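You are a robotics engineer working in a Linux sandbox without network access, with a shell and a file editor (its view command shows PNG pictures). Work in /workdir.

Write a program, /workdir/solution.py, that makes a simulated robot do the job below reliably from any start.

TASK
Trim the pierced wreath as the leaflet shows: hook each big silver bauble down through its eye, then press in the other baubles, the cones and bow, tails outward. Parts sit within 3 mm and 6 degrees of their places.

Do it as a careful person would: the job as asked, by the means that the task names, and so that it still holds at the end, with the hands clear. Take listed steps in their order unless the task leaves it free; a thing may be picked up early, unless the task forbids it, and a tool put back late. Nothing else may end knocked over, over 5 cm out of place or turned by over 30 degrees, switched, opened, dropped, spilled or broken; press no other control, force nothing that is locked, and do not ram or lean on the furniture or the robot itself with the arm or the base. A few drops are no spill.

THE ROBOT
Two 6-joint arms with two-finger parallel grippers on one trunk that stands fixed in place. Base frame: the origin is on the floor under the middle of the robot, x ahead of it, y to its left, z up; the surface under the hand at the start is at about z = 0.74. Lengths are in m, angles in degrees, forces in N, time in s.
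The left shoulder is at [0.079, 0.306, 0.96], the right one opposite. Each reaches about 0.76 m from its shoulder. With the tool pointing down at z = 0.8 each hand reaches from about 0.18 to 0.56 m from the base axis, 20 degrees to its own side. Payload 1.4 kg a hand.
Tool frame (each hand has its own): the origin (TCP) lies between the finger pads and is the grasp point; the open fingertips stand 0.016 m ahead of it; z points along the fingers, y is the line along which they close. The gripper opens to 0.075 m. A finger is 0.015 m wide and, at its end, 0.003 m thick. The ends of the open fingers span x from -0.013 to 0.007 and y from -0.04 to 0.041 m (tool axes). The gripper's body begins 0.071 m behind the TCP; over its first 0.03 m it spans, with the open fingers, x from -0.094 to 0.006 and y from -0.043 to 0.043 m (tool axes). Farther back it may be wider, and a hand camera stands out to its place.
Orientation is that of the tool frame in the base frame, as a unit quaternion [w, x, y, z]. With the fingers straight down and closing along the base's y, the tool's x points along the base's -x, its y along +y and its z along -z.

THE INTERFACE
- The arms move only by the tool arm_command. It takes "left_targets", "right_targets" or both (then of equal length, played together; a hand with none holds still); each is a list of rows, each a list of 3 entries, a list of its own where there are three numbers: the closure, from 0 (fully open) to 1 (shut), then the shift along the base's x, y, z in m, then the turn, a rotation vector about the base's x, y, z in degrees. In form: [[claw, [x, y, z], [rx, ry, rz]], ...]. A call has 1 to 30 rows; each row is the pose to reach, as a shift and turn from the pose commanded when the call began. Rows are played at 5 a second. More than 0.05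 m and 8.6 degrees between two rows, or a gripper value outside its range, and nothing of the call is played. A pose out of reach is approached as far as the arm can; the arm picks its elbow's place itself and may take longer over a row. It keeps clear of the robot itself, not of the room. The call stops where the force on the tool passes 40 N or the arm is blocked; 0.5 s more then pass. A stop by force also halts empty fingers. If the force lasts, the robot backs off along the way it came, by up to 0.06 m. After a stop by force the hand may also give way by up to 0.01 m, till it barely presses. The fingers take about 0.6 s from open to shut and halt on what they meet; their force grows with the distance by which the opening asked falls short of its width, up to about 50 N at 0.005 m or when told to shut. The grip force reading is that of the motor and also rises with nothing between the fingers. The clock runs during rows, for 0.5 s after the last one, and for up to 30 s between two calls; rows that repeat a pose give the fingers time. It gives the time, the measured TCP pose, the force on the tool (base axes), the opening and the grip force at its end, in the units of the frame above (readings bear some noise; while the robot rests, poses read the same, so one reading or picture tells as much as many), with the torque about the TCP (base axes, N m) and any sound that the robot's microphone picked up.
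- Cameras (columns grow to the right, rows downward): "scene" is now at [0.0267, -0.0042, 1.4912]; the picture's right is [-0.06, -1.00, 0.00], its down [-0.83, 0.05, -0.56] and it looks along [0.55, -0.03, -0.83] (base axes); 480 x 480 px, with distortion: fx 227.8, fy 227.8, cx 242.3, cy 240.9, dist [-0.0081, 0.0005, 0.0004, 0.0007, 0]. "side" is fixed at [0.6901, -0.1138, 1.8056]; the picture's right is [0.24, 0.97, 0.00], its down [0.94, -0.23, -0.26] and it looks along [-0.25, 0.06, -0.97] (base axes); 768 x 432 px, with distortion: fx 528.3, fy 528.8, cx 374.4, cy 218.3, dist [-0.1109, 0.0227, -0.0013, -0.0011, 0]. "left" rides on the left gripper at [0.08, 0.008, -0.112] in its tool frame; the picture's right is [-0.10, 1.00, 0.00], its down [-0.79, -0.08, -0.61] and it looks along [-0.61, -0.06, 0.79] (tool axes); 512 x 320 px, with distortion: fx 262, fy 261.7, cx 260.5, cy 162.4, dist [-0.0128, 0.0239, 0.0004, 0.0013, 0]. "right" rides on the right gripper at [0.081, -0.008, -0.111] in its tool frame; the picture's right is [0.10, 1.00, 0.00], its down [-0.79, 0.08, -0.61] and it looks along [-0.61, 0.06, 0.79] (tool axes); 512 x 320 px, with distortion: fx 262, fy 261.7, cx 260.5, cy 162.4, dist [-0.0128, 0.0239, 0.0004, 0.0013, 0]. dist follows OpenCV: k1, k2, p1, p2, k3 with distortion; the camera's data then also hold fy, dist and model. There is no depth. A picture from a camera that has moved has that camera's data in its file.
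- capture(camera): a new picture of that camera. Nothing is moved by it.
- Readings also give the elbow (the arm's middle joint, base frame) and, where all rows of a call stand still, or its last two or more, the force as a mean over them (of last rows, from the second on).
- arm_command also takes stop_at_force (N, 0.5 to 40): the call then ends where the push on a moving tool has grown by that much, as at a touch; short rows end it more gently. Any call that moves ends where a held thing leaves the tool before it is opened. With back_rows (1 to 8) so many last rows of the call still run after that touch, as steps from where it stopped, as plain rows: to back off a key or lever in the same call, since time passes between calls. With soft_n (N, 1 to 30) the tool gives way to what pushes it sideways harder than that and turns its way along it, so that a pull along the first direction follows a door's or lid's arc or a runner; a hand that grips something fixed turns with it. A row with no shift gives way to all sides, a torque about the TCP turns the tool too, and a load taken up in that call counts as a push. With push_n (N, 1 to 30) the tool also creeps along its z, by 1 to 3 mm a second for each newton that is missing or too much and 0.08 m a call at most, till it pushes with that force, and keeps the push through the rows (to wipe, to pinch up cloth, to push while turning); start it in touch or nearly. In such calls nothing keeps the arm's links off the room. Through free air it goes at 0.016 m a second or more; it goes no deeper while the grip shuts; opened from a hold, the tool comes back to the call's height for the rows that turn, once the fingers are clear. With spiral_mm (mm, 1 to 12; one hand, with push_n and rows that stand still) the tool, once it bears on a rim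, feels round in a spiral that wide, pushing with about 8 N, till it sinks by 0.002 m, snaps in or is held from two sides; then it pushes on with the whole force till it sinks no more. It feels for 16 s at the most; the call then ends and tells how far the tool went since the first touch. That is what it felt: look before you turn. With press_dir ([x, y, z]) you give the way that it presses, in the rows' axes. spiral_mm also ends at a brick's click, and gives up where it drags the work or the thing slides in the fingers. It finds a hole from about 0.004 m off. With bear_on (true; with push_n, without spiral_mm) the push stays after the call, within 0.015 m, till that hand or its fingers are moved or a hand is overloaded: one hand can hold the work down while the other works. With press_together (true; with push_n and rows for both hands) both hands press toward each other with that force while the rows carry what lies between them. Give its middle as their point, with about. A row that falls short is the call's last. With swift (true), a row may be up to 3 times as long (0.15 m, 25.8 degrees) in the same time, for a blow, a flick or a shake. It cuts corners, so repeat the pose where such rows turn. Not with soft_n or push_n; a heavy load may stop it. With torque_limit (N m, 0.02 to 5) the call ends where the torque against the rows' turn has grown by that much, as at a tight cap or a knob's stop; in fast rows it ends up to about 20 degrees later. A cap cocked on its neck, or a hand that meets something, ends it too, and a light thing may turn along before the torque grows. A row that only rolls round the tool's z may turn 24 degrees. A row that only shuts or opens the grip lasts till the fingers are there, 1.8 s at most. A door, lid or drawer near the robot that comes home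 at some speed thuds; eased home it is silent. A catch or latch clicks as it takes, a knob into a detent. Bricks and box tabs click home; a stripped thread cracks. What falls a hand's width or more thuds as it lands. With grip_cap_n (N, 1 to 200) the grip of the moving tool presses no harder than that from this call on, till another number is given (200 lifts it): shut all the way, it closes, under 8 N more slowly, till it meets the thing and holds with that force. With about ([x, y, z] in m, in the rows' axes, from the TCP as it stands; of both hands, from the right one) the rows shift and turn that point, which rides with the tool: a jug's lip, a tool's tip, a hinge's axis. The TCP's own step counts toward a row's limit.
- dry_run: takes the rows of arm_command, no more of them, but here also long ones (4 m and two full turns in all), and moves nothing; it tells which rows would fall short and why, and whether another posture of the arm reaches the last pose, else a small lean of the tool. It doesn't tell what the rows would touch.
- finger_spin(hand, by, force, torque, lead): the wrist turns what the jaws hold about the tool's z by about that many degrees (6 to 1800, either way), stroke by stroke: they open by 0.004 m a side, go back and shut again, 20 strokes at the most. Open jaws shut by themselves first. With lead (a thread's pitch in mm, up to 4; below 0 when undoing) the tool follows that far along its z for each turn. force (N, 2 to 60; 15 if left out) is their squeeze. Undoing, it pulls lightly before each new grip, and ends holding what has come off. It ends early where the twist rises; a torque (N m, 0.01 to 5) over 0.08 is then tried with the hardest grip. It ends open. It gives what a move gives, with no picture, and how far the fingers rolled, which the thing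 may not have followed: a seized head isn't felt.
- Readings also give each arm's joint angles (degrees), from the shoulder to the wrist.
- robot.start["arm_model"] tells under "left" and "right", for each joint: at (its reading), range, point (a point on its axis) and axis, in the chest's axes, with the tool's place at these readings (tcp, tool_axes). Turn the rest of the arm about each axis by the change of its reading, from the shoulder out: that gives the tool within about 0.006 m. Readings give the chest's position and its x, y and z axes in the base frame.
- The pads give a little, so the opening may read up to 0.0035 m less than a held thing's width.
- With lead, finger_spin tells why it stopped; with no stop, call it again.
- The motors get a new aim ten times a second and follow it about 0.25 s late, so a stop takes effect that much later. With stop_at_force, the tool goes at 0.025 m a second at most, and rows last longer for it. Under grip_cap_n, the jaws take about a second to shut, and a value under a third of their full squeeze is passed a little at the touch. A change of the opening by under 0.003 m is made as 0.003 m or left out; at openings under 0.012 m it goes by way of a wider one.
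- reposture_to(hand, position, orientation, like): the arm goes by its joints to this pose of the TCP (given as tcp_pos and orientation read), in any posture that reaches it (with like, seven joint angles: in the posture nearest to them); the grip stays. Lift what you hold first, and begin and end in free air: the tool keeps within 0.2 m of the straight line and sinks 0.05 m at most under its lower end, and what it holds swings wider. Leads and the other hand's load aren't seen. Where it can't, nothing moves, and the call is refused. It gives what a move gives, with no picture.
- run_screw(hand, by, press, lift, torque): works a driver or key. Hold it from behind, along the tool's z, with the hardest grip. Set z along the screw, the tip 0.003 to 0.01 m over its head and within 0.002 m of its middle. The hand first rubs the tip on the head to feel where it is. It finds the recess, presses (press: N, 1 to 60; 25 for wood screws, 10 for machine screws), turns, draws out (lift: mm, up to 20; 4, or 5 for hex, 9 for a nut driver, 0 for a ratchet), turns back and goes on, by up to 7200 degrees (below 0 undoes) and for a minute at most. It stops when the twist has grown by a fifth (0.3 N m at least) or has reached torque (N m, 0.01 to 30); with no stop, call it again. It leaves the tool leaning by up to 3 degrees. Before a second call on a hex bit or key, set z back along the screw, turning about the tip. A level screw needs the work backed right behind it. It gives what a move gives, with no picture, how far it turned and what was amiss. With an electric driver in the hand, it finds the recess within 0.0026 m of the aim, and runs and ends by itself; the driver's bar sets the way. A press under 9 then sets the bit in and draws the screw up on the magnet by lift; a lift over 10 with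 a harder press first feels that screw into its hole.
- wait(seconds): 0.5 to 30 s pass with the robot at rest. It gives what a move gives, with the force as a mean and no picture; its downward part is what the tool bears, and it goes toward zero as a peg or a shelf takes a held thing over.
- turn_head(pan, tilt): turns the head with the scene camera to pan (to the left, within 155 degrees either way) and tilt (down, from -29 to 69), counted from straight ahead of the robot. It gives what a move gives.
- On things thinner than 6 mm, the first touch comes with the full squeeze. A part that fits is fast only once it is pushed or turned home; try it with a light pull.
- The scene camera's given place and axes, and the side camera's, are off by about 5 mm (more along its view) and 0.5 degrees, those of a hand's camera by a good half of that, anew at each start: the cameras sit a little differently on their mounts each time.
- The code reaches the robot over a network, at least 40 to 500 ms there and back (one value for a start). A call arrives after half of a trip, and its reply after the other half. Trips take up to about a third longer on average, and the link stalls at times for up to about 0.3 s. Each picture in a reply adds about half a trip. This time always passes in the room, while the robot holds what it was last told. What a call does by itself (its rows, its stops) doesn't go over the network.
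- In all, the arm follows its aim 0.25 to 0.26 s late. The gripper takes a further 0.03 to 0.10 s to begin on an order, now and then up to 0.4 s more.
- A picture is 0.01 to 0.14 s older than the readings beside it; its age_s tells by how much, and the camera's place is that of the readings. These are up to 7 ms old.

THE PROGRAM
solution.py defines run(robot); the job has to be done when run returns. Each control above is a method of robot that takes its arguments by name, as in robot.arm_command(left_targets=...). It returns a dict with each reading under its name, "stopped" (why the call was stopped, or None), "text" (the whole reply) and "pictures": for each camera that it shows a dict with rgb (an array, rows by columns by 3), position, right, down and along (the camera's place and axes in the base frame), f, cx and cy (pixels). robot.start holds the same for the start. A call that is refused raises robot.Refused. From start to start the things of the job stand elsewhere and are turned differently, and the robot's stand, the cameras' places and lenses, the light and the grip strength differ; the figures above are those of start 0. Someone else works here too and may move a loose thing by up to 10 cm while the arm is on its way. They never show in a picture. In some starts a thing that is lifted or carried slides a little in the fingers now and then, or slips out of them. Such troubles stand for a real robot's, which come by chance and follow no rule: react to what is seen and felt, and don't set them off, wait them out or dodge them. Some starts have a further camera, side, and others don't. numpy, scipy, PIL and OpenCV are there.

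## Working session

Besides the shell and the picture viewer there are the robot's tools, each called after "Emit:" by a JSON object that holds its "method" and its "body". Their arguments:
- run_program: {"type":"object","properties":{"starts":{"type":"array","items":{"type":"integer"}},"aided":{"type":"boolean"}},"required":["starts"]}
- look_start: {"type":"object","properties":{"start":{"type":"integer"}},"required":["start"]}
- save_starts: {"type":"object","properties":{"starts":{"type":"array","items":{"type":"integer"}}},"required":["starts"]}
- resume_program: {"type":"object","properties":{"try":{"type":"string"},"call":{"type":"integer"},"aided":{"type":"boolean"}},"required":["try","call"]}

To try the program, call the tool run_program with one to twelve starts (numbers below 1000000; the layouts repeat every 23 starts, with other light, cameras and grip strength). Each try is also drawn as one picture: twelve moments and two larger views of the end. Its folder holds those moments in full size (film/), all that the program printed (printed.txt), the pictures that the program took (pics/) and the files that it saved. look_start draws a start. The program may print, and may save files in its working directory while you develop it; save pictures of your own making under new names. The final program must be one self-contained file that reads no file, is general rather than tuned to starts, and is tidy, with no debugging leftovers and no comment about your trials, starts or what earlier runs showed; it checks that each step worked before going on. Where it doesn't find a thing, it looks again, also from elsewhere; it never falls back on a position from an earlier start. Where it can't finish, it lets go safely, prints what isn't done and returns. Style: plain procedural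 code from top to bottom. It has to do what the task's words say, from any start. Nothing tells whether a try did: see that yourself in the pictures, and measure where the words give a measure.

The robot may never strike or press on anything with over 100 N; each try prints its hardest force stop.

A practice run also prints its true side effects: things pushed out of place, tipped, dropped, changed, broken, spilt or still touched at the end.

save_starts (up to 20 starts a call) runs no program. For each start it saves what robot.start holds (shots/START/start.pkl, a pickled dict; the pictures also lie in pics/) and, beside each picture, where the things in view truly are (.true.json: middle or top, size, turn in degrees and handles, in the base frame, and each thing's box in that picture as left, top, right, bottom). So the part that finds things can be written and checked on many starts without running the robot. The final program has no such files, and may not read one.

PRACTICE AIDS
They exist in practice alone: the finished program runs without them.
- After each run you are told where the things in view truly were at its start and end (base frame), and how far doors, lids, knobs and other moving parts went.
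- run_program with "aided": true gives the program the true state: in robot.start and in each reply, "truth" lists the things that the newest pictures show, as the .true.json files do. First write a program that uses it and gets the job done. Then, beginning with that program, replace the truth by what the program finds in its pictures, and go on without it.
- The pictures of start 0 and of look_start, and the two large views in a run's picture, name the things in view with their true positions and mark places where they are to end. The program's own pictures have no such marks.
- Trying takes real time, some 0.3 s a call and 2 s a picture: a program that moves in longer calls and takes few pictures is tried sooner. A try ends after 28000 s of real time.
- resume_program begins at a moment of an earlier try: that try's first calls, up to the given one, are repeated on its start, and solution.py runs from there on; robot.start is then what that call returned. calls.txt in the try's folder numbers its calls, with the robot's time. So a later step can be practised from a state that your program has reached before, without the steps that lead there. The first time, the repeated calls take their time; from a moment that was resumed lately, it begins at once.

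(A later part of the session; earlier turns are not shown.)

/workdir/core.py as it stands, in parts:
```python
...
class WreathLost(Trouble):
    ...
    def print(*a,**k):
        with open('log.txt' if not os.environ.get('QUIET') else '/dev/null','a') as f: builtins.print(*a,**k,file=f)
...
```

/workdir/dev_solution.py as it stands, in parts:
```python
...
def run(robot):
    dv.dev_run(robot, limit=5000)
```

```bash
cd /workdir && cat src/h_plan.py
```

```text
# ---------------------------------------------------------------- planning grips

TIP, TIP_HALF = 16 * MM, 7.2 * MM
PLAY, PASS_PLAY, RELEASE = 4.5 * MM, 6.5 * MM, 2 * MM
APPROACH, STANDOFF = 0.045, 0.06
# How high each part's origin lies over the wreath's top when it is home, and how it lies on the table.
SEATS = {"silver": [0, 0, 22.2], "hook": [9, 0, 15.3], "red": [0, 0, 20.3], "gold": [0, 0, 20.3], "cone": [0, 0, 15.5],
         "bow": [8, 0, 10]}
LYING = {"silver": [], "hook": [turn(0, 90 * DEG), turn(0, -90 * DEG)], "red": [turn(1, 58 * DEG)],
         "gold": [turn(1, 58 * DEG)], "cone": [turn(1, 90 * DEG)], "bow": [turn(1, 26 * DEG)]}
ROUND = ("red", "gold", "cone")
HOOK_HEADING = 126 * DEG
WORK_LIMITS = LIMITS + np.array([[2, 2, 7, 3, 3, 3], [-2, -2, -2, -3, -3, -3]]) * DEG
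# Heights over its seat at which a part may be let go, to be pressed home afterwards, and what that costs.
LIFTS = {"hook": [(9 * MM, 6)], "cone": [(9 * MM, 1)]}
# Where the fingertips press on each part, and how far apart, in mm.
POKES = {"hook": ([-2, 0, 6.15], 0), "cone": ([0, 0, 22.5], 9), "red": ([0, 0, 18.7], 16), "gold": ([0, 0, 19.3], 16),
         "bow": ([-8, 0, 7], 0)}


def seat(kind, angle, spin):
    """The pose of a part that is home in the place at an angle of the wreath, turned by spin."""
    return world.wreath @ pose(polar(HOLE_CIRCLE, angle * DEG)) @ turn(2, spin) @ pose(np.array(SEATS[kind]) * MM)


def goals(place):
    """The poses in which a part may be put in its place, first the one that the leaflet shows.
    A hook that is put in turned another way has to be swung round afterwards."""
    kind, angle = PLACES[place]
    if kind == "silver":
        return seat(kind, angle, heading(polar(1, PLACES[place + 3][1] * DEG) - polar(1, angle * DEG)))[None]
    return seat(kind, angle, angle * DEG)[None] if kind == "bow" else seat(kind, angle, HOOK_HEADING + np.arange(24) * 15 * DEG)


def nearest_goal(part, place):
    """The pose at home that is nearest to a part's."""
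    if len(goals(place)) == 1:
        return goals(place)[0]
    R = world.wreath[:3, :3].T @ part.pose[:3, :3]
    return seat(part.kind, PLACES[place][1], np.arctan2(R[1, 0] - R[0, 1], R[0, 0] + R[1, 1]))


def pinches(frames, width, depth, up=None, cost=0.0):
    """Grips that close along the y axes of frames, with the fingertips reaching by depth past their origins."""
    count = len(frames)
    G = frames @ turn(1, any_angles(count)) @ turn(2, np.pi * random.integers(2, size=count))
    rise = np.tile(-UP, (count, 1)) if up is None else np.array(up) @ G[:, :3, :3]
    rise = rise * -np.sign(rise[:, 2:])
    along = -TIP_HALF * np.clip(rise[:, 0] / 0.42, -1, 1)
    height = random.uniform(*depth, count) * MM - along * rise[:, 0] - TIP_HALF * np.abs(rise[:, 0])
    height -= (width / 2 + PLAY + 3 * MM) * np.abs(rise[:, 1])
    G = G @ pose(-(np.c_[along, np.zeros(count), np.full(count, TIP)] + rise * height[:, None]))
    return G, np.full(count, width), np.full(count, cost)


def at(count, centre, spins, other=None):
    """Upright frames at a point of a part, or between two, in mm, turned by angles from a range in degrees."""
    centres = random.uniform(centre, centre if other is None else other, (count, 3))
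    return pose(centres * MM) @ turn(2, random.uniform(*spins, count) * DEG)


def sample_grips(shape):
    """Many tool poses in a part's frame at which it can be pinched, their widths and costs."""
    any_way, along, across, flat, count = (-180, 180), (0, 0), (90, 90), [0, 1, 0], 10000
    if shape.radius:
        sets = [pinches(pose(np.zeros(3), Rotation.random(5 * count, random).as_matrix()), 2 * shape.radius, (6, 11))]
    elif shape.kind == "cone":
        sets = [pinches(at(4 * count, [0, 0, 0], any_way), 0.0265, (6, 10)),
                pinches(at(count, [0, 0, -25], any_way), 0.0042, (3, 4), cost=0.5)]
    elif shape.kind == "hook":
        sets = [pinches(at(count, [0, 0, -14.5], across, [0, 0, -12]), 0.0194, (3.6, 3.6), flat),
                pinches(at(count // 4, [0, 0, -12], across, [0, 0, -4]), 0.0194, (3.6, 3.6), flat, 0.4),
                pinches(at(count, [-1, 0, 1], along, [2, 0, 1]), 0.0079, (1.5, 4))]
    else:
        sets = [pinches(at(count, [-8, 0, 0], across), 0.0195, (2, 4), UP)]
    return (np.concatenate(column) for column in zip(*sets))


def useful_grips(part, ends):
    """Grips at which the fingers meet only what they are to hold, many of which suit where the part is or belongs.
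    The bow may first be pinched askew; it then squares itself to the fingers."""
    poses, widths, costs = sample_grips(part.shape)
    askew = random.uniform(-15, 15, len(poses)) * (part.kind == "bow") * random.integers(2, size=len(poses))
    firsts = poses @ pose(TIP * UP) @ turn(0, askew * DEG) @ pose(-TIP * UP + np.abs(askew[:, None]) * UP * -0.07 * MM)
    chosen = [random.permutation(len(poses))[:2000]]
    for rest, G in ((part.pose, firsts), (ends[0], poses), (ends[len(ends) // 2], poses)):
        chosen.append(random.permutation(reachable(part, rest[None], G)[2])[:400])
    g = np.unique(np.concatenate(chosen))
    for G, gap, room in ((poses, 0, -1.5 * MM), (firsts, 2 * PLAY, 0)):
        hand = placed(G[g], hand_spheres(widths[g] + gap))
        distance = distance_to_spheres(hand[..., :3].reshape(-1, 3), part.shape.spheres).reshape(len(g), -1)
        g = g[(distance - hand[..., 3]).min(1) > room]
    return Record(poses=poses[g], firsts=firsts[g], widths=widths[g], costs=costs[g] + np.abs(askew[g]) / 12,
                  rough=(part.kind == "hook") & (np.abs(poses[g, 1, 1]) < 0.9))


def support(points):
    """The height of the wreath, board or table under each point, and how far that is within the space for loose parts."""
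    corners = np.array(list(itertools.product((-1, 1), (-1, 1), (0,))))
    things = [carry(world.boxes[name][0], corners * world.boxes[name][1]) for name in BOARDS]
    things += [part.pose[:3, 3] for part in world.parts if not part.holder]
    things.append(carry(world.wreath, polar(0.16, np.arange(12) * 30 * DEG)))
    hull = cv2.convexHull(np.vstack(things)[:, :2].astype(np.float32))
    heights = np.full(len(points), TABLE)
    within = np.array([cv2.pointPolygonTest(hull, (float(x), float(y)), True) for x, y in points[:, :2]])
    for name in BOARDS:
        local = carry(inverse(world.boxes[name][0]), points)[:, :2]
        inside = (BOARDS[name][1] - np.abs(local)).min(1)
        hollow = norm(local[:, None] - DIMPLES).min(1) - BORES["silver"] if name == "left" else 1
        heights[inside > 0], within[inside > 0] = BOARD_TOP, np.minimum(inside, hollow)[inside > 0]
    on_wreath = np.abs(norm(points[:, :2] - world.wreath[:2, 3]) - HOLE_CIRCLE) < 0.023
    heights[on_wreath], within[on_wreath] = WREATH_TOP, 0
    return heights, within


def stations(part):
    """Poses in which a part can be set down to be taken anew: in a free place of the wreath, or lying."""
    kind, shape = part.kind, part.shape
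    taken = np.array([other.pose[:3, 3] for other in world.parts if other is not part]).reshape(-1, 3)
    spins = np.arange(24) * 15 * DEG
    poses = [seat(kind, angle, spins + random.uniform()) for host, angle in PLACES if host == kind == "silver"
             and (norm(taken - carry(world.wreath, polar(HOLE_CIRCLE, angle * DEG)[None])) > 0.03).all()]
    if kind == "silver" and not part.holder:
        poses.append(pose(part.pose[:3, 3]) @ turn(2, spins))
    lyings = LYING[kind]
    if kind in ("red", "gold") and part.pose[2, 2] < 0:
        lyings = lyings + [turn(1, np.arccos(part.pose[2, 2]) - 45 * DEG)]
    for lying in lyings:
        count = 4000
        T = turn(2, any_angles(count)) @ lying @ turn(2, any_angles(count) * (kind in ROUND))
        T[:, :2, 3] = world.wreath[:2, 3] + random.uniform([-0.25, -0.48], [0.2, 0.4], (count, 2))
        heights, within = support(T[:, :3, 3])
        ends = support(carry(T, shape.marks[:1])[:, 0])
        T[:, 2, 3] = heights - (carry(lying, shape.spheres[:, :3])[:, 2] - shape.spheres[:, 3]).min()
        T = T[(within > 0.004 + shape.core * (heights > TABLE)) & (ends[0] == heights) & (ends[1] > 0)]
        T = T[room_of(placed(shifted(T, 0.015 * UP), shape.spheres), part, 0.02) > 0.0145]
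        far = np.max([norm((T[:, :3, 3] - arm.shoulder)[:, :2]) for arm in world.arms.values()], 0)
        poses.append(T[np.argsort(far * random.uniform(1, 1.8, len(T)))[:200 // len(lyings)]])
    return np.concatenate(poses + [np.zeros((0, 4, 4))])


def room_of(spheres, part, far):
    """How far each set of spheres keeps from everything but the table and the given part, up to about far."""
    distance = distance_to_room(spheres[..., :3].reshape(-1, 3), part_spheres(part), far + spheres[..., 3].max(initial=0))
    return (distance.reshape(spheres.shape[:-1]) - spheres[..., 3]).min(-1)


def strain(q):
    """The cost of working at the joint angles q: endless at the joints' limits."""
    room = joint_room(q, WORK_LIMITS)
    return np.where(room > 0, np.maximum(1 - room / (12 * DEG), 0) ** 2, np.inf)


def link_room(arm, q, part):
    """How much room an arm has above its hand at the joint angles q, up to 2 cm."""
    links = link_spheres(arm, np.nan_to_num(q))
    return np.minimum(room_of(links, part, 0.02), (links[..., 2] - links[..., 3]).min(-1) - TABLE)


def hand_room(hand, part, fingers, low):
    """How much room sets of the hand's spheres have; fingertips that reach low down may touch what the part lies on."""
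    tips, body = hand[:, fingers] + np.multiply.outer(low, [0, 0, 0.006, 0])[:, None], hand[:, ~fingers] + [0, 0, 0, 0.004]
    return np.min([np.minimum((spheres[..., 2] - spheres[..., 3]).min(1) - TABLE, room_of(spheres, part, 0.006))
                   for spheres in (tips, body)], 0)


def by_legs(part, width):
    return part.kind == "hook" and width > 0.01


def lies_low(part, rests):
    return (part.kind == "hook") & (np.abs(rests[..., 2, 1]) > 0.9)


def crowding(arm, part, rests, grips, widths, play):
    """The further cost of grips for what the hand comes near, there and on its way in and out."""
    T, room, effort = rests @ grips, np.full(len(grips), 0.006), np.zeros(len(grips))
    for out, up in ((0, 0), (0.008, 0), (APPROACH, 0), (0.018, 0), (0.03, 0), (0, 0.02), (0, 0.045)):
        live = np.flatnonzero((room > 0.5 * MM) & np.isfinite(effort))
        if not len(live):
            break
        poses = shifted(T[live], up * way_up(T[live]) + out * way_out(T[live]))
        q = joints_for(arm, poses)
        effort[live] = np.maximum(effort[live], strain(q))
        if out in (0, APPROACH):
            room[live] = np.minimum(room[live], link_room(arm, q, part) - 0.008)
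        hand = placed(poses, hand_spheres(widths[live] + 2 * play[live] * (not up)))
        room[live] = np.minimum(room[live], hand_room(hand, part, hand_spheres(0)[:, 2] > -0.04, lies_low(part, rests[live])))
        if out:
            own = placed(inverse(rests[live]), hand)
            distance = distance_to_spheres(own[..., :3].reshape(-1, 3), part.shape.spheres).reshape(len(live), -1)
            room[live] *= (distance - own[..., 3]).min(1) > -0.5 * MM
    return np.where(room > 0.5 * MM, 2 * (1 - room / 0.006) ** 2 + effort, np.inf)


HAND_CORNERS = np.vstack([BODY_POINTS[[0, 4, 25, 29, -2, -1]], np.array([[-96, 20, -51, 3], [-96, -20, -51, 3],
                                                                         [-30, 0, -10, 0]]) * MM])


def reachable(part, rests, grips):
    """The arms, rests and grips that go together by a quick check, and the cost of each such set."""
    corners = placed(grips, HAND_CORNERS)
    heights = np.einsum("ri,gci->rgc", rests[:, 2, :3], corners[..., :3]) + rests[:, 2, 3, None, None] - corners[..., 3]
    steep = rests[:, 2, :3] @ grips[:, :3, 2].T < -np.where(lies_low(part, rests), 0.8, 0.4)[:, None]
    r, g = np.nonzero((heights.min(2) > TABLE) & steep)
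    tools, slant_cost = rests[r] @ grips[g], np.where(lies_low(part, rests[r]), 6, 0.6)
    costs = np.array([strain(backward(arm, tools) - arm.errors[:6]) for arm in world.arms.values()])
    some = np.flatnonzero(np.isfinite(costs).any(0))
    room = hand_room(placed(tools[some], HAND_CORNERS), part, HAND_CORNERS[:, 2] > -0.04, lies_low(part, rests[r[some]]))
    costs[:, some[room < 0.5 * MM]] = np.inf
    a, e = np.nonzero(np.isfinite(costs))
    return a, r[e], g[e], costs[a, e] + 1 + slant_cost[e] * (1 + tools[e, 2, 2]) + random.uniform(0, 0.05, len(e))


def meetings(arm, spot):
    """Tool poses low over the middle of the table, many over a spot, at which an arm can offer a part to the other."""
    T = pose(random.uniform([0.26, -0.2, 0.83], [0.52, 0.2, 0.96], (40000, 3))) @ downward(40000, 85 * DEG)
    T[::2, :2, 3] = random.normal(spot[:2, 3], 0.035, (20000, 2))
    return T[strain(backward(arm, T)) < 0.5]


def distance_to_fingers(points, gap):
    """How far points in the tool frame are from the fingers at an opening."""
    x, y, z = np.moveaxis(points, -1, 0)
    y, front, thickness = np.abs(y) - gap / 2, np.interp(z, FINGER_Z, FINGER_FRONT), np.interp(z, FINGER_Z, FINGER_THICKNESS)
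    outside = np.array([np.maximum(0.7 * (front - x), x - FINGER_BACK), np.maximum(-y, y - thickness), z - TIP])
    return np.sqrt((np.maximum(outside, 0) ** 2).sum(0)) + np.minimum(outside.max(0), 0)


def room_between(relative, given, taken):
    """How much room two hands leave each other on a part. The taking one is at the poses relative to the giving one,
    and the two hold the part by the given and taken widths."""
    bodies = placed(relative, BODY_POINTS)
    distance = distance_to_spheres(bodies[..., :3].reshape(-1, 3), BODY_POINTS).reshape(len(bodies), -1)
    rooms = [(distance - bodies[..., 3]).min(1) - 0.015]
    for gaps in ((given, taken), (given, taken + 2 * PASS_PLAY), (given + 2 * RELEASE, taken)):
        for T, (own, other) in ((relative, gaps), (inverse(relative), gaps[::-1])):
            hand = placed(T, hand_spheres(other))
            rooms.append((distance_to_fingers(hand[..., :3], own[:, None]) - 1.5 * hand[..., 3]).min(1))
    return np.min(rooms, 0)


# A part's way is sought in a graph. Its nodes are each arm's grips and then the poses in which the part may rest:
# first where it is, then where it may end. On an edge it is taken, put down or passed from hand to hand.
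EDGE = np.dtype([("tail", int), ("head", int), ("cost", float), ("lift", float), ("checked", bool)])


def add_edges(graph, tails, heads, costs, lift=0.0):
    edges = np.zeros(len(costs), EDGE)
    edges["tail"], edges["head"], edges["cost"], edges["lift"] = tails, heads, costs, lift
    graph.edges = np.concatenate([graph.edges, edges])


def add_rests(graph, which, taking, putting, lift=0.0, toll=0.0):
    """Add the edges on which the part is taken from some of its rests, or put there."""
    grips = graph.grips.poses if putting else graph.grips.firsts
    for some in np.array_split(which, len(which) // 25 + 1):
        a, r, g, costs = reachable(graph.part, shifted(graph.rests[some], lift * UP), grips)
< truncated lines 261-372 >
...aker = grip_at(edge["head"]) if edge["head"] < 2 * size else None
    leg.rest, leg.lift, leg.home = rests[max(edge["head"] - 2 * size, 0)], edge["lift"], edge["head"] in graph.goals
    return leg


def plan_meeting(part, taker):
    """Joint angles at which a held part can be taken over by the other hand; best where it can be picked up if it falls:
    a hook on the bare board, anything else in the ring."""
    giver, spots = part.holder, np.array([world.wreath] + [world.boxes["left"][0]] * (part.kind == "hook"))
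    T = np.concatenate([meetings(giver, spot) for spot in spots])
    arms = [giver, giver, taker.arm, taker.arm]
    tools = [tool @ pose(-out * UP) for tool in (T, T @ part.in_hand @ taker.grip) for out in (0, STANDOFF)]
    q = np.array([joints_for(arm, tool) for arm, tool in zip(arms, tools)])
    centres = (T @ part.in_hand)[:, :3, 3]
    aside = norm(centres[:, None, :2] - spots[:, :2, 3])
    aside = 8 * np.minimum(aside, 0.08) + 2 * aside - 0.3 * np.arange(len(spots))
    costs = strain(q).sum(0) + 6 * centres[:, 2] + aside.min(1)
    costs += 0.1 * np.nan_to_num(joint_distance(giver.q, q[0]))
    some = np.argsort(costs)[:min(np.isfinite(costs).sum(), 800)]
    bodies = [arm_spheres(arm, angles[some], 0.04) for arm, angles in zip(arms, q)]
    spheres = np.concatenate(bodies, 1)
    apart = np.min([(norm(one[:, :, None, :3] - other[:, None, :len(LINK_POINTS), :3]) - one[:, :, None, 3]
                     - other[:, None, :len(LINK_POINTS), 3]).min((1, 2)) for one, other in (bodies[::2], bodies[2::-2])], 0)
    room = np.min([room_of(spheres, part, 0.03), (spheres[..., 2] - spheres[..., 3]).min(1) - TABLE, apart - 0.015], 0)
    if room.max(initial=0) < 0.018:
        raise Trouble(f"there is no room to pass the {part.kind} part on")
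    return q[0, some[np.argmin(costs[some] + 300 * np.maximum(0.03 - room, 0))]]


def plan_poke(part, rest):
    """The best way to press on the top of a part with the fingertips, down to a rest."""
    top, gap = POKES[part.kind]
    pokes, widths, _ = pinches(at(3000, top, (-180, 180)), gap * MM, (0, 0), UP)
    arms, (a, _, g, costs) = list(world.arms.values()), reachable(part, rest[None], pokes)
    costs += 3 * (1 + pokes[g, 2, 2])
    for i, arm in enumerate(arms):
        own = a == i
        costs[own] += crowding(arm, part, rest[None][0 * g[own]], pokes[g[own]], widths[g[own]], 0 * g[own])
    if not np.isfinite(costs).any():
        raise Trouble(f"there is no room to press on the {part.kind} part")
    return Record(arm=arms[a[costs.argmin()]], grip=pokes[g[costs.argmin()]], width=gap * MM)


# ---------------------------------------------------------------- planning to swing a hook

FINGERTIPS = np.array([[x, side * np.interp(z, FINGER_Z, FINGER_THICKNESS), z] for z in np.arange(17) * MM for side in (-1, 0, 1)
                       for x in np.linspace(np.interp(z, FINGER_Z, FINGER_FRONT), FINGER_BACK, 8)])


def swing_left(part, place):
    """By how much a hook in its place has yet to be swung about its long leg, on the side away from its bauble."""
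    home = goals(place)[0]
    bauble = heading(goals(place - 3)[0, :3, 3] - carry(home, part.shape.marks)[0])
    now, wanted = ((heading(T[:3, 0]) - bauble) % (2 * np.pi) for T in (part.pose, home))
    return wanted - now


def swung(part, angle):
    return part.pose @ pose(part.shape.marks[0]) @ turn(2, angle) @ pose(-part.shape.marks[0])


def beside_bead(hook, sense, leans, spins):
    """Tool poses at which the shut fingertips meet the outer end of an upright hook's bead, so as to swing it in a sense
    (+1 or -1). The tool is spun from the hook's axes by spins, and then leant by leans."""
    R = (leans @ hook @ spins)[:, :3, :3]
    x, y, z = np.moveaxis(FINGERTIPS @ np.swapaxes(hook[:3, :3].T @ R, 1, 2), -1, 0)
    rise = -4 * MM - z.min(1)
    ahead = np.where(z + rise[:, None] < 6 * MM, sense * y, -1)
    out = (3 * MM - x + ahead).max(1) - ahead.max(1)
    aside = (ahead + np.interp(x + out[:, None], [5 * MM, 7 * MM], [3.95 * MM, 0.7 * MM])).max(1)
    return pose(carry(hook, np.c_[out, -sense * aside, rise]), R)


def plan_swing(part, angle):
    """The best way for the fingertips to swing a seated hook by an angle, or by as much of it as there is room for."""
    sense, options, count = np.sign(angle), [], 3000
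    for share in (1, 0.6, 0.3):
        leans = pose(np.zeros(3), rotation(polar(random.uniform(0, 65, count) * DEG, any_angles(count))))
        spins = turn(2, (sense * random.uniform(10, 35, count) + 90 * random.integers(4, size=count)) * DEG) @ turn(1, np.pi)
        hooks = swung(part, np.r_[0, np.linspace(0, share * angle, int(share * abs(angle) / (20 * DEG)) + 2)])
        paths = np.array([beside_bead(hook, sense, leans, spins) for hook in hooks])
        paths[0] = shifted(paths[0], -6 * MM * sense * hooks[0, :3, 1])
        hidden = np.maximum(-sense * paths[-1, :, :3, 0] @ hooks[-1, :3, 1], 0)
        for arm in world.arms.values():
            costs = strain(joints_for(arm, paths)).max(0)
            for hook, T in zip(hooks, paths):
                if len(k := np.flatnonzero(np.isfinite(costs))):
                    costs[k] = np.maximum(costs[k], crowding(arm, part, hook[None][0 * k], inverse(hook) @ T[k], 0.0 * k, 0 * k))
            k = np.argmin(costs := costs + 2 * (1 - leans[:, 2, 2]) + 2 * hidden + 4 * (1 - share))
            options.append(Record(arm=arm, grip=inverse(part.pose) @ paths[0, k], lean=leans[[k]], spin=spins[[k]],
                                  angle=share * angle, cost=costs[k]))
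    print("  swing by %.0f" % (angle / DEG), [(round(float(option.cost), 1), round(np.arccos(option.lean[0, 2, 2]) / DEG)) for option in options])  #D
    best = min(options, key=lambda option: option.cost)
    if np.isinf(best.cost):
        raise Trouble("there is no room to swing the hook")
    return best


# ---------------------------------------------------------------- planning strokes

STROKES = np.arange(1, 10) * 0.01


def openness(part, centres):
    """How well spots suit a part that is to be gripped: near an arm, with room for the hand and safely on the table."""
    far = np.min([norm((centres - arm.shoulder)[:, :2]) for arm in world.arms.values()], 0)
    room = sum(distance_to_room(centres + height * UP, part_spheres(part), enough) for height, enough in ((0.005, 0.05), (0.11, 0.11)))
    return room - 2 * np.maximum(far - 0.48, 0) - 4 * np.maximum(far - 0.58, 0) + np.minimum(support(centres)[1], 0) * 0.3


def grip_costs(part, rests):
    """The cost of the best grip found on a part at each of the rests, up to 4."""
    grips, least = useful_grips(part, rests), np.full(len(rests), 4.0)
    for some in np.array_split(np.arange(len(rests)), len(rests) // 25 + 1):
        a, r, g, costs = reachable(part, rests[some], grips.firsts)
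        tried = random.uniform(size=len(r)) * np.bincount(r)[r] < 25
        for i, arm in enumerate(world.arms.values()):
            if (own := tried & (a == i)).any():
                further = crowding(arm, part, rests[some[r[own]]], grips.firsts[g[own]], grips.widths[g[own]], PLAY + 0 * g[own])
                np.minimum.at(least, some[r[own]], costs[own] + further)
    return least


def stands_up(part):
    """Whether a part is a hook that stands on a narrow side of its bead."""
    return part.kind == "hook" and abs(part.pose[2, 1]) < 0.4


def sample_strokes(part, arm, gap):
    """Tool poses at which the fingertips stand just short of a lying part, and level directions in which they meet it."""
    own, tips = placed(part.pose, part.shape.spheres), hand_spheres(gap)[hand_spheres(0)[:, 2] > -0.012]
    ground, top = (own[:, 2] - own[:, 3]).min(), (own[:, 2] + own[:, 3]).max()
    T, count = downward(50000, 68 * DEG), 50000
    for narrowly in (False, True):
        T, ways = pose(np.zeros(3), T[random.integers(len(T), size=count), :3, :3]), polar(1, any_angles(count))
        heights = random.uniform(0.1, 0.7, count) * (top - ground)
        if part.kind == "hook":
            heights[:] = 2.5 * MM * is_on_wreath(part.pose)
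        if stands_up(part):
            ways[::2] = unit(part.pose[:3, 1] * [1, 1, 0]) * random.choice([-1, 1], (count // 2, 1))
            heights[::2] = 8 * MM + random.uniform(0, max(top - ground - 0.015, 0), count // 2)
        ends = carry(T, tips[tips[:, 2] == TIP, :3])
        spots = own[random.integers(len(own), size=count) * random.integers(2, size=count), :2] - ways[:, :2] * part.shape.core
        spots += random.normal(size=(count, 2)) * (0.5 * part.shape.core + 0.004) - ends[..., :2].mean(1)
        T[:, :3, 3] = np.c_[spots, ground + heights - ends[..., 2].min(1)]
        k = np.flatnonzero(np.isfinite(strain(joints_for(arm, T))))
        corners = placed(T[k], HAND_CORNERS)
        k = k[np.minimum(room_of(corners, part, 0.006), (corners[..., 2] - corners[..., 3]).min(1) - TABLE) > 3 * MM]
        if narrowly:
            before, after = (distance_to_fingers(carry(inverse(T[k]), own[:, :3] - run * ways[k, None]), gap) - own[:, 3]
                             for run in (0, 5 * MM))
            k = k[(before.min(1) > 2 * MM) & (after.min(1) < MM)]
            raised = 6 * MM * UP * (part.kind == "hook")
            k = k[np.min([room_of(placed(shifted(T[k], run * ways[k] + raised), tips), part, 0.006) for run in (0, 0.015)], 0) > MM]
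        T, ways = T[k], ways[k]
        if not len(k):
            break
    return T, ways


def pushed(part, T, ways, gap):
    """The poses of a lying part after strokes of each length, which start at the tool poses T, and whether no finger
    has ridden over it by then. A hook that lies flat swings about its bead; anything else just slides."""
    spheres, rows = placed(pose(np.zeros(3), part.pose[:3, :3]), part.shape.spheres), np.arange(len(T))
    shifts, spins, rests, sound = np.zeros((len(T), 3)), np.zeros(len(T)), [], [np.ones(len(T), bool)]
    gyration, gap = (4.7 * MM if part.kind == "hook" and not stands_up(part) else 1) ** 2, gap or -0.004
    for step in range(1, 25 * len(STROKES) + 1):
        levers = carry(turn(2, spins), spheres[:, :3])
        local = (levers + (part.pose[:3, 3] + shifts - T[:, :3, 3] - ways * step * STROKES[0] / 25)[:, None]) @ T[:, :3, :3]
        k = (distance_to_fingers(local, gap) - spheres[:, 3]).argmin(1)
        nearest = distance_to_fingers(local[rows, k], gap)
        slope = (distance_to_fingers(local[rows, k, None] + 1e-5 * T[:, :3, :3], gap) - nearest[:, None]) / 1e-5
        depth, normal = np.maximum(spheres[k, 3] - nearest, 0), unit(slope * [1, 1, 0])
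        swing, tangent = np.cross(UP, levers[rows, k] - normal * spheres[k, 3:]), np.cross(UP, normal)
        sticking = ways - swing * (dot(swing, ways) / (gyration + dot(swing, swing)))[:, None]
        force = normal + tangent * np.clip(dot(sticking, tangent) / np.maximum(dot(sticking, normal), 1e-3), -0.4, 0.4)[:, None]
        torque = dot(swing, force) / gyration
        size = depth / np.maximum(1 + torque * dot(swing, normal), 0.5)
        shifts, spins = shifts + force * size[:, None], spins + torque * size
        sound[-1] &= (depth == 0) | (np.abs(unit(slope)[:, 2]) < 0.9)
        if step % 25 == 0:
            rests.append(nudged(part.pose, np.c_[shifts, np.outer(spins, UP)]))
            sound.append(sound[-1].copy())
    return np.array(rests), np.array(sound[:-1])


def outcomes(part, T, ways, gap):
    """The poses that strokes of each length leave a part in, as aimed and a little to either side, and what they gain.
    A hook that stands up topples if it is pushed on a face."""
    sides, ways = np.multiply.outer([0, -1.5 * MM, 1.5 * MM], np.cross(UP, ways)), np.tile(ways, (3, 1))
    rests, sound = pushed(part, shifted(T, sides).reshape(-1, 4, 4), ways, gap)
    topples = stands_up(part) & (np.abs(ways @ unit(part.pose[:3, 1] * [1, 1, 0])) > 0.99999)
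    moved = norm(difference(rests, part.pose) * np.repeat([1, 0.01], 3)) > np.where(topples, 0.021, 0.005)
    rests[:, topples] = nudged(part.pose, np.c_[0.012 * ways - 2 * MM * UP, np.cross(UP, ways) * 90 * DEG])[topples]
    flat, raised = rests.reshape(-1, 4, 4), pose(0.005 * UP)
    room = room_of(placed(raised @ flat, part.shape.spheres), part, 0.004).reshape(sound.shape)
    kept = np.minimum(room_of(placed(raised @ part.pose[None], part.shape.spheres), part, 0.004), 0.002) - 0.002
    level = (support(flat[:, :3, 3])[0] == support(part.pose[None, :3, 3])[0]).reshape(sound.shape)
    sound &= np.logical_and.accumulate((room > kept) & level) & moved
    gains = (openness(part, flat[:, :3, 3]) - openness(part, part.pose[None, :3, 3])).reshape(sound.shape) + 0.1 * topples
    gains = np.where(sound, gains, -np.inf).reshape(len(STROKES), 3, -1)
    return np.moveaxis(rests.reshape(len(STROKES), 3, -1, 4, 4), 1, 2), (gains.mean(1) + gains.min(1)) / 2


def plan_stroke(part):
    """A stroke of the fingertips that pushes or draws a lying part to where it is easier to grip, or None."""
    gap, options = 0.013 * (part.kind in ("red", "gold")), []
    for arm in world.arms.values():
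        T, ways = sample_strokes(part, arm, gap)
        if not len(T):
            continue
        promise = openness(part, part.pose[:3, 3] + 0.025 * ways)
        k = np.argsort(-promise - random.uniform(size=len(T)) * np.ptp(promise))[:1000]
        T, ways = T[k], ways[k]
        rests, gains = outcomes(part, T, ways, gap)
        costs, grips = np.zeros(len(T)), inverse(part.pose) @ T
        for s, length in enumerate([0, *STROKES]):
            k = np.flatnonzero(np.isfinite(costs) & (gains[max(s - 1, 0):].max(0) > -0.01))
            costs[k] = np.maximum(costs[k], crowding(arm, part, shifted(part.pose, length * ways[k]), grips[k], np.full(len(k), gap), 0 * k))
            gains[s - 1] -= (0.003 * costs + 0.1 * length + 0.01 * (1 + T[:, 2, 2])) if s else 0
        print("  strokes", arm.name, len(T), np.isfinite(gains).any(0).sum(), (gains > 0).any(0).sum(), "best %.3f" % gains.max())  #D
        for k in np.argsort(-gains.max(0))[:25]:
            s = gains[:, k].argmax()
            options.append(Record(arm=arm, grip=grips[k], width=gap, shift=STROKES[s] * ways[k], rests=rests[s, k], gain=gains[s, k]))
    options = sorted([option for option in options if option.gain > -0.02], key=lambda option: -option.gain)[:30]
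    if not options:
        return None
    costs = grip_costs(part, np.concatenate([part.pose[None]] + [option.rests for option in options]))
    gains = np.array([option.gain for option in options]) + 0.04 * (costs[0] - costs[1:].reshape(-1, 3).mean(1))
    best = options[gains.argmax()]
    print("  stroke", best.arm.name, "gain %.3f %.3f tilt %.0f" % (best.gain, gains.max(), np.arccos(-(part.pose @ best.grip)[2, 2]) / DEG), best.shift * 1e3, "to", difference(best.rests, part.pose)[:, [0, 1, 5]].ravel() * np.tile([1e3, 1e3, 1 / DEG], 3), "grip cost %.1f" % costs[0], costs[1:].reshape(-1, 3)[gains.argmax()])  #D
    return best
```

```bash
cd /workdir && cat > t84.py <<'E'
import sys,re,subprocess,glob
for d in sorted(glob.glob('runs/%s_start*'%sys.argv[1])):
    t=subprocess.run(['python3','lg.py',d.split('/')[1]],capture_output=True,text=True).stdout.split('\nS ')
    for s in t:
        if 'swing by' not in s: continue
        head=s.split('\n')[0].split()
        a=re.search(r'swing by (\S+) \[(.*)\]',s)
        opts=re.findall(r'\((\S+?),(\d+)\)',a.group(2))
        k=min(range(len(opts)),key=lambda i:float(opts[i][0]))
        sw=re.findall(r'swung \[.*? (\S+)\] \[(\d+) .*?\] \[(\d+) .*?\] sd \S+ T\S+?/(-?\d+)/',s)
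        late=re.findall(r'late (\S+)',s)
        wm=re.findall(r'~wreath (\S+)',s); em=re.findall(r'~eyed\+* (\S+)',s)
        print(d[-2:],'p',head[0],'n',head[2],'by',a.group(1),'LR'[k%2],opts[k],' '.join(f'{float(x[0]):.0f}({x[1]}/{x[2]})T{x[3]}' for x in sw),'late',','.join(late), 'W' if wm else '', wm[:1], 'E%d'%len(em) if em else '', s.strip().split('\n')[-1][:40] if not s.strip().split('\n')[-1].startswith(' ') else '')
E
python3 t84.py 053
```

```text
47 p 3 n 407 by 30 L ('0.0', '10') -30(91/137)T-119 -22(18/26)T-114 7(24/25)T-81 late 1.7,-2  []  
47 p 3 n 439 by -9 R ('0.4', '26') 9(73/103)T-81 18(16/28)T-82 12(10/27)T-88 2(24/29)T-96 late 4,2.6,3  []  
47 p 3 n 464 by 6 L ('0.0', '5') -6(117/145)T-96 -1(0/0)T-81 late 0.2  []  
47 p 3 n 497 by -10 R ('0.5', '27') 10(73/99)T-81 9(14/27)T-95 1(23/28)T-100 late 2.1,1.9  []  
47 p 3 n 531 by 10 L ('0.0', '5') -10(69/93)T-100 -2(0/0)T-94 -1(0/0)T-92 late -0.4,-0.7  []  
47 p 5 n 1070 by -15 L ('0.4', '22') 15(105/131)T-73 11(21/26)T-77 3(19/25)T-85 -3(18/24)T-91 late 3,2.6,2.1  []  
47 p 5 n 1094 by 4 L ('0.3', '29') -4(122/144)T-93 -9(30/31)T-93 -7(29/32)T-91 -0(32/32)T-87 late 1,1.8,1.4  []  
49 p 3 n 683 by -34 L ('inf', '63') 34(87/129)T31 late   []  there is no room to swing the hook
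49 p 3 n 690 by -33 L ('inf', '52') 33(86/147)T31 late   []  there is no room to swing the hook
49 p 3 n 953 by -34 L ('inf', '56') 40(31/88)T32 late   []  there is no room to swing the hook
49 p 3 n 969 by -32 L ('inf', '6') 30(32/82)T32 late   []  there is no room to swing the hook
49 p 3 n 1010 by -35 L ('inf', '5') 35(56/103)T32 late   []  there is no room to swing the hook
49 p 3 n 1018 by -34 L ('inf', '22') 34(69/96)T32 late   []  there is no room to swing the hook
49 p 3 n 1023 by -35 L ('inf', '40') 35(55/82)T32 late   []  there is no room to swing the hook
49 p 3 n 1035 by -34 L ('inf', '49') 34(95/131)T32 late   []  there is no room to swing the hook
49 p 3 n 1044 by -36 L ('inf', '43') 36(68/92)T32 late   []  there is no room to swing the hook
49 p 3 n 1049 by -35 L ('inf', '28') 35(57/75)T32 late   []  there is no room to swing the hook
50 p 5 n 617 by -44 L ('0.4', '19') 44(117/153)T-46 29(0/0)T-46 14(0/0)T-50 3(0/0)T-50 1(0/0)T-53 late -0,-0.5,-0.5,-0.6  [] E2 
50 p 5 n 668 by -42 R ('0.3', '33') 42(86/128)T-47 41(12/17)T-47 12(0/10)T-47 3(0/0)T-47 1(0/0)T-47 late -1.8,-2,-2,-2  []  
50 p 5 n 698 by -43 R ('0.3', '34') 43(93/193)T-46 42(13/21)T-46 16(3/11)T-49 3(0/0)T-49 1(0/0)T-49 late -0.2,-1.5,-1,-1.4  []  
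50 p 5 n 729 by -42 L ('0.4', '17') 42(56/77)T-49 27(0/0)T-49 12(0/0)T-49 3(0/0)T-49 1(0/0)T-49 late -1.4,-2,-1.3,-1.5  []  
50 p 5 n 752 by -40 R ('0.3', '33') 40(81/127)T-49 39(6/8)T-50 10(0/0)T-51 2(0/0)T-51 1(0/0)T-50 late 0,1.1,1,0.3  []  
50 p 5 n 782 by -38 R ('0.3', '33') 38(98/164)T-50 23(0/0)T-47 8(0/0)T-47 2(0/0)T-50 late -0.2,-1.9,-1  []  
50 p 5 n 826 by -50 L ('0.4', '20') 50(118/151)T-42 40(21/25)T-48 29(13/22)T-51 18(15/24)T-63 0(5/21)T-93 -2(4/22)T-93 late 1.5,-0.6,2.5,1.2,2  []  
50 p 5 n 884 by 7 L ('0.3', '24') -7(75/147)T-93 -17(10/26)T-87 late -0.6  []  
50 p 5 n 913 by -5 R ('0.3', '29') 4(70/88)T-86 1(0/0)T-89 late -0.8  []  
51 p 5 n 541 by -78 R ('0.6', '36') 78(75/94)T-12 72(10/30)T-12 64(9/30)T-26 40(21/26)T-50 21(13/24)T-69 4(15/27)T-85 -5(8/22)T-94 -5(10/25)T-95 late -2,-2,0.4,1.1,2.1,2.4,2.1  []  
51 p 5 n 579 by 7 L ('0.7', '44') -7(101/134)T-97 2(27/32)T-87 late -1.2  []  
52 p 3 n 613 by 46 R ('0.0', '12') -46(118/181)T-136 -43(17/27)T-136 -33(11/21)T-131 -6(2/19)T-123 -8(3/19)T-121 late -0.4,-0.1,-0.9,-1.1  [] E1 
52 p 3 n 663 by 32 R ('0.0', '11') -32(121/195)T-123 -25(10/22)T-123 -12(2/16)T-118 -8(2/14)T-116 late -1.4,-1.7,-2  []  
52 p 3 n 696 by 23 L ('0.0', '13') -23(131/176)T-114 -14(17/27)T-112 1(11/20)T-107 late -1.1,-1.8  []  
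52 p 3 n 726 by 15 L ('0.0', '12') -15(79/99)T-106 -6(3/14)T-106 2(8/13)T-105 late -0.9,-1.5  []  
52 p 3 n 748 by 12 R ('0.0', '10') -12(75/92)T-105 -5(1/16)T-105 -4(1/15)T-104 late -0.3,-0.8  []  
52 p 3 n 768 by 13 L ('0.0', '10') -13(130/189)T-104 2(0/14)T-98 1(2/15)T-96 late 0.2,-0.1  []  
52 p 5 n 1510 by -85 L ('1.3', '29') 84(81/98)T-7 70(9/16)T-8 late 0.5 W ['497,79,756/-90/0>502,81,756/-90/0'] E3 
52 p 5 n 1541 by -82 L ('1.2', '33') 82(84/116)T-9 81(4/18)T-9 49(11/19)T-11 34(8/24)T-12 23(4/20)T-12 8(4/20)T-13 -0(6/21)T-13 late -2,-0.6,0.5,0.3,-1,-0.8 W ['502,81,756/-90/0>504,82,756/-90/0'] E9 
52 p 5 n 1692 by -82 L ('1.1', '34') 82(83/94)T-12 72(10/13)T-15 47(6/21)T-20 42(24/26)T-40 17(8/19)T-61 14(22/26)T-77 2(21/24)T-89 late -1.9,-2,0,0.5,1.5,1.5  []  
53 p 5 n 617 by -118 R ('2.1', '32') 118(66/96)T27 110(14/16)T18 91(4/17)T6 78(7/18)T-10 70(22/24)T-19 52(11/14)T-38 31(15/17)T-62 12(16/24)T-81 -6(5/26)T-96 -6(6/25)T-99 late -2,-2,-2,0.9,-0,2.3,-1,0.1,0.3  []  
53 p 5 n 656 by 9 L ('0.8', '47') -8(69/96)T-99 1(25/27)T-88 late -0.7  []  
54 p 3 n 448 by 45 R ('0.0', '5') -45(87/181)T-135 -45(17/25)T-134 -33(19/27)T-125 -13(26/28)T-104 5(18/21)T-88 late -2,2.9,1.7,0.5  []  
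54 p 5 n 797 by -78 L ('1.2', '39') 78(100/141)T-12 63(0/0)T-17 45(17/18)T-44 32(18/22)T-54 22(19/21)T-66 3(14/21)T-85 3(16/20)T-85 2(15/22)T-86 -1(10/18)T-88 late -2,-1.3,-0.8,-1.2,-2,-1.6,-1.5,-1.6  []  
56 p 5 n 541 by -44 R ('0.1', '16') 44(107/142)T-46 47(12/27)T-46 16(2/30)T-48 5(1/19)T-48 4(1/18)T-47 late -2,-2,-2,-1.7  []  
56 p 5 n 579 by -54 R ('0.5', '24') 54(116/132)T-35 54(22/27)T-36 32(22/23)T-57 15(19/25)T-75 9(16/26)T-83 5(10/28)T-91 late 3.6,1.7,1.6,0.4,0.3  []  
57 p 5 n 930 by -90 R ('1.5', '49') 95(30/93)T4 late   []  the hook part has moved
57 p 5 n 942 by -94 R ('1.6', '47') 94(90/139)T4 late   []  the hook part has moved
57 p 5 n 954 by -92 R ('1.4', '47') 92(57/83)T4 82(5/12)T-8 60(2/20)T-8 54(1/25)T-11 late -0.1,-1.3,-2  []  
57 p 5 n 988 by -58 L ('0.6', '39') 58(135/183)T-32 36(22/26)T-54 20(26/30)T-69 8(27/30)T-80 2(21/26)T-87 late -1.1,-1.5,-0.8,-1.1  []  
58 p 5 n 562 by -44 R ('0.3', '33') 44(77/101)T-47 43(13/27)T-48 14(0/20)T-50 3(0/11)T-51 1(0/10)T-50 late -2,-2,-2,-2  []  
58 p 5 n 592 by -41 R ('0.3', '31') 35(27/92)T-49 26(0/0)T-49 11(0/0)T-51 3(0/0)T-51 1(0/0)T-52 late -2,-2,-2,-2  []  
58 p 5 n 617 by -38 R ('0.3', '31') 38(123/176)T-53 25(1/15)T-53 8(0/0)T-54 2(0/0)T-55 late -1.9,-2,-2  []  
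58 p 5 n 647 by -35 R ('0.3', '32') 35(76/104)T-55 35(15/25)T-55 5(0/12)T-58 1(0/10)T-58 late -0.8,-1,-1.3  []  
58 p 5 n 673 by -35 R ('0.3', '34') 35(90/134)T-57 20(0/0)T-57 5(0/0)T-57 1(0/0)T-58 late -1.2,-2,-2  []  
58 p 5 n 698 by -32 R ('0.3', '32') 32(108/137)T-58 17(0/0)T-64 4(0/0)T-78 1(0/0)T-79 late -0.1,-0.3,-0.4  []  
58 p 5 n 725 by -11 R ('0.2', '28') 11(77/97)T-79 3(0/0)T-79 1(0/0)T-85 late 0.1,-0.5  []  
```

```bash
cd /workdir && python3 lg.py 053_start56 472 619 m | cut -c1-150 | grep -v -E "^ (examine|off|before)" | tail -62; python3 lg.py 053_start56 1087 2000 | grep -E "inspect|VERD|examine silver|off|^S" | cut -c1-150
```

```text
 closed on 19.4 n=497 gap 18.5 [snap]
   ~hook 416,325,744/-105/90>417,325,784/-107/90 n498
   ~hook 417,325,784/-107/90>385,219,838/-22/67 n499
 to pass [-1 -0.6 1.2 -0.9 0.2 -1] [62 9 0] [74 11 1] proof 6 T385,218,838/-21/67
   ~hook 385,219,838/-22/67>386,217,838/-21/67 n507
 at grip [0.3 -0.6 0.6 0.2 -0.1 0.1] n=510 gap 21.1 [snap]
 closed on 7.9 n=511 gap 7 [snap]
S 5 n 516 t 1164
 plan cost 3.2 edges 24035 legs [(put,0,26,3.2)]
   ~hook 386,217,838/-21/67>385,218,839/-22/67 n517
   ~hook 385,218,839/-22/67>531,-33,810/-45/0 n520
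 in hand [0.2 0 -0.4 -0.7 -0.4 0.4] [0 25 5] [4 29 8] proof 15 doubt [0.7 0.8] T406,53,769/-90/0
 eye [9.3 -1.5 -2.2] [98 11 17] [107 11 20] proof 3
   ~eyed 527,-69,789/-177/111>527,-69,788/-175/118 n525
   ~hook 531,-33,810/-45/0>530,-33,800/-45/1 n525
   ~hook 530,-33,800/-45/1>531,-28,804/-45/1 n526
   ~hook 531,-28,804/-45/1>529,-29,805/-45/1 n527
   ~hook 529,-29,805/-45/1>530,-28,806/-45/1 n528
   ~hook 530,-28,806/-45/1>527,-31,796/-45/1 n529
   ~hook 527,-31,796/-45/1>530,-29,797/-45/1 n530
 above [-0.2 0.2 -0.8 -0.2 -0 0.6] n=531 gap 6.8
   ~eyed 372,38,788/107/112>371,39,789/109/112 n532
   ~eyed 527,-69,788/-175/118>528,-69,788/169/114 n532
   ~hook 530,-29,797/-45/1>527,-31,787/-46/1 n532
 sunk [0.9 0.9 5 0.1 -0.5 0.6] stays -2 n=532 gap 6.8
   ~hook 527,-31,787/-46/1>528,-30,777/-46/1 n533
 bears 2 [0.5 0.9 -6.8 0.2 -0.7 0.6] n=534 gap 6.8
   ~hook 528,-30,777/-46/1>528,-31,769/-46/1 n535
 press 8 n=535 gap 6.8 [snap]
 left at [0.3 -0.1 -1.1 -0.4 0.8 -0.5]
S 5 n 541 t 1220
 swung [-6 3.5 -0.2 -0.3 0.3 44.4] [107 13 11] [142 20 12] sd 0.9 T528,-31,769/-46/0
 swing by -44 [(0.6,38),(0.1,16),(1.8,23),(1.7,21),(2.9,19),(2.9,14)]
 at grip [-0.1 -0.1 -0.9 -0.7 0.5 -0.5] n=563 gap 0 [snap]
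 swung [-6.2 4.2 0.1 0.1 0.3 46.7] [12 1 0] [27 3 0] sd 2.3 T528,-31,769/-46/0
 late -2 [1.7 -1.2 0.9 -0.1 -0.1 -0.3] n=565 gap 0 [snap]
 swung [-1.8 1.8 -0 0 -0 16] [2 0 0] [30 0 0] sd 7.4 T528,-31,769/-48/1
 late -2 [1 -1.9 0.1 -0.1 0.1 -0.1] n=568 gap 0 [snap]
 swung [-0.5 0.6 0 -0 -0 5.1] [1 0 0] [19 0 0] sd 7.3 T528,-31,770/-48/1
 late -2 [-0.8 -0.6 -0.4 0.1 -0.1 -0.3] n=572 gap 0 [snap]
 swung [-0.4 0.5 0 -0 -0 3.5] [1 0 0] [18 0 0] sd 8.1 T528,-31,769/-47/1
 late -1.7 [-0.9 -0.4 -0.7 -0.3 0.4 0.2] n=576 gap 0 [snap]
   ~hook 528,-31,769/-46/1>526,-31,770/-35/0 n578
S 5 n 579 t 1297
 swung [-7.5 3.5 0.1 0.1 0.2 54.3] [116 9 18] [132 13 18] sd 0.9 T526,-31,770/-35/0
 swing by -54 [(0.7,27),(0.5,24),(1.7,22),(2.1,20),(2.9,18),(3.3,21)]
 at grip [0.3 -0.1 1.2 0.3 -0.4 0] n=592 gap 0 [snap]
 swung [-7.2 3.9 -0 0.1 -0.1 53.8] [22 7 0] [27 7 0] sd 1.8 T526,-31,770/-36/0
 late 3.6 [0.7 -2.3 -0.8 -0.3 0.1 -0] n=594 gap 0 [snap]
   ~hook 526,-31,770/-35/0>529,-32,770/-55/0 n595
 swung [-3.9 3.1 -0 0.1 0 32.5] [22 7 1] [23 7 1] sd 1.5 T530,-32,770/-57/0
 late 1.7 [0.8 1.5 0.9 0.1 -0.1 -0.1] n=597 gap 0 [snap]
   ~hook 529,-32,770/-55/0>531,-32,770/-67/0 n598
 swung [-1.6 1.7 -0 0.1 0 15.2] [19 7 0] [25 7 0] sd 1.7 T532,-33,770/-75/0
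 late 1.6 [-0.8 -0.1 -1.1 -0.4 -0.4 -0.2] n=600 gap 0 [snap]
   ~hook 531,-32,770/-67/0>533,-34,770/-80/0 n601
 swung [-0.8 1.1 0 -0.1 -0.1 9] [16 5 0] [26 7 0] sd 1.8 T533,-34,770/-83/0
 late 0.4 [0.4 -1.2 -0.7 -0.3 0.1 -0.2] n=603 gap 0 [snap]
 swung [-0.5 0.7 0 -0 -0.1 5.4] [10 1 0] [28 7 0] sd 2.8 T534,-35,770/-91/0
 late 0.3 [-0 -0.2 -0.6 -0.9 0 -0.5] n=609 gap 0 [snap]
S 5 n 612 t 1365
 swung [-0.1 -0.2 0.1 -0.2 0.2 -1.4] [88 13 18] [98 13 18] sd 1.3 T534,-35,770/-91/0
S 14 n 1087 t 2370
 off [219.2 -294.9 -0.8 -0 1.3 -0.1] False False
S 14 n 1134 t 2477
 off [-1 -0.9 1.8 -1 0 -0.3] True True
 inspect 6 red [0.3 0.5 0.6 -0.1 0.2 0.6] [205 0] [229 0]
 inspect 7 red [0.2 -0.9 0.1 0 -0.1 0.1] [98 0] [113 0]
 inspect 8 red [-0.7 -1.4 0.8 -0.1 1 -0.2] [197 0] [233 0]
 inspect 11 gold [-0.5 0.3 0.1 -0.2 -0.3 -0.1] [125 0] [129 0]
 inspect 10 gold [-1.1 -0 0.4 0.2 0.3 0.1] [148 0] [151 0]
 inspect 9 gold [0.8 -0.1 0.1 0.1 -0.1 0.2] [169 0] [182 0]
 inspect 14 bow [-0.1 -0.7 1.9 -0.2 0.5 -0.4] [18 0 47 58 43 108 63 37] [24 0 65 71 51 148 68 51]
 inspect 1 silver [-1.2 -0.6 0.5 0.7 -1.2 0.6] [209 16 56] [229 25 63]
 inspect 2 silver [0.2 0.3 0.5 -0.2 0.3 0.2] [233 9 9] [263 9 15]
 inspect 0 silver [0.5 -0.6 0.4 2.2 4.5 -0.8] [93 9 28] [101 15 51]
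 inspect 13 cone [-0.6 -0.4 0.5 -1 -1.6 -0.2] [64 0] [75 0]
 inspect 4 hook [-1.1 -0.5 0.1 -0.4 0.4 0] [69 23 19] [88 27 25]
 inspect 3 hook [0.4 -0.4 0.3 0.5 0.2 -0] [41 9 12] [72 13 23]
 inspect 5 hook [-0.2 0.3 0.7 -0.2 0.5 -0.1] [46 6 1] [54 7 4]
 inspect 12 cone [0.5 0.1 0.1 -1.6 -0.4 -0.1] [158 0] [176 0]
S 0 n 1157 t 2534
 examine silver [362.2 -162 792.3] z [0.04 -0.02 1] [132 23 28] [150 30 38] proof 18 T369,-163,788/71/116
 off [0.5 -0.7 0.9 1 2.3 -1.2] True True
VERDICT [(0,silver,[1.0,1.0,0],116,90),(1,silver,[0.0,1.0,1],112,90),(2,silver,[0.0,0.0,0],114,78),(3,hook,[-0.0,1.0,1],0,91),(4,hook,[0.0,0.0,0],0,90
```

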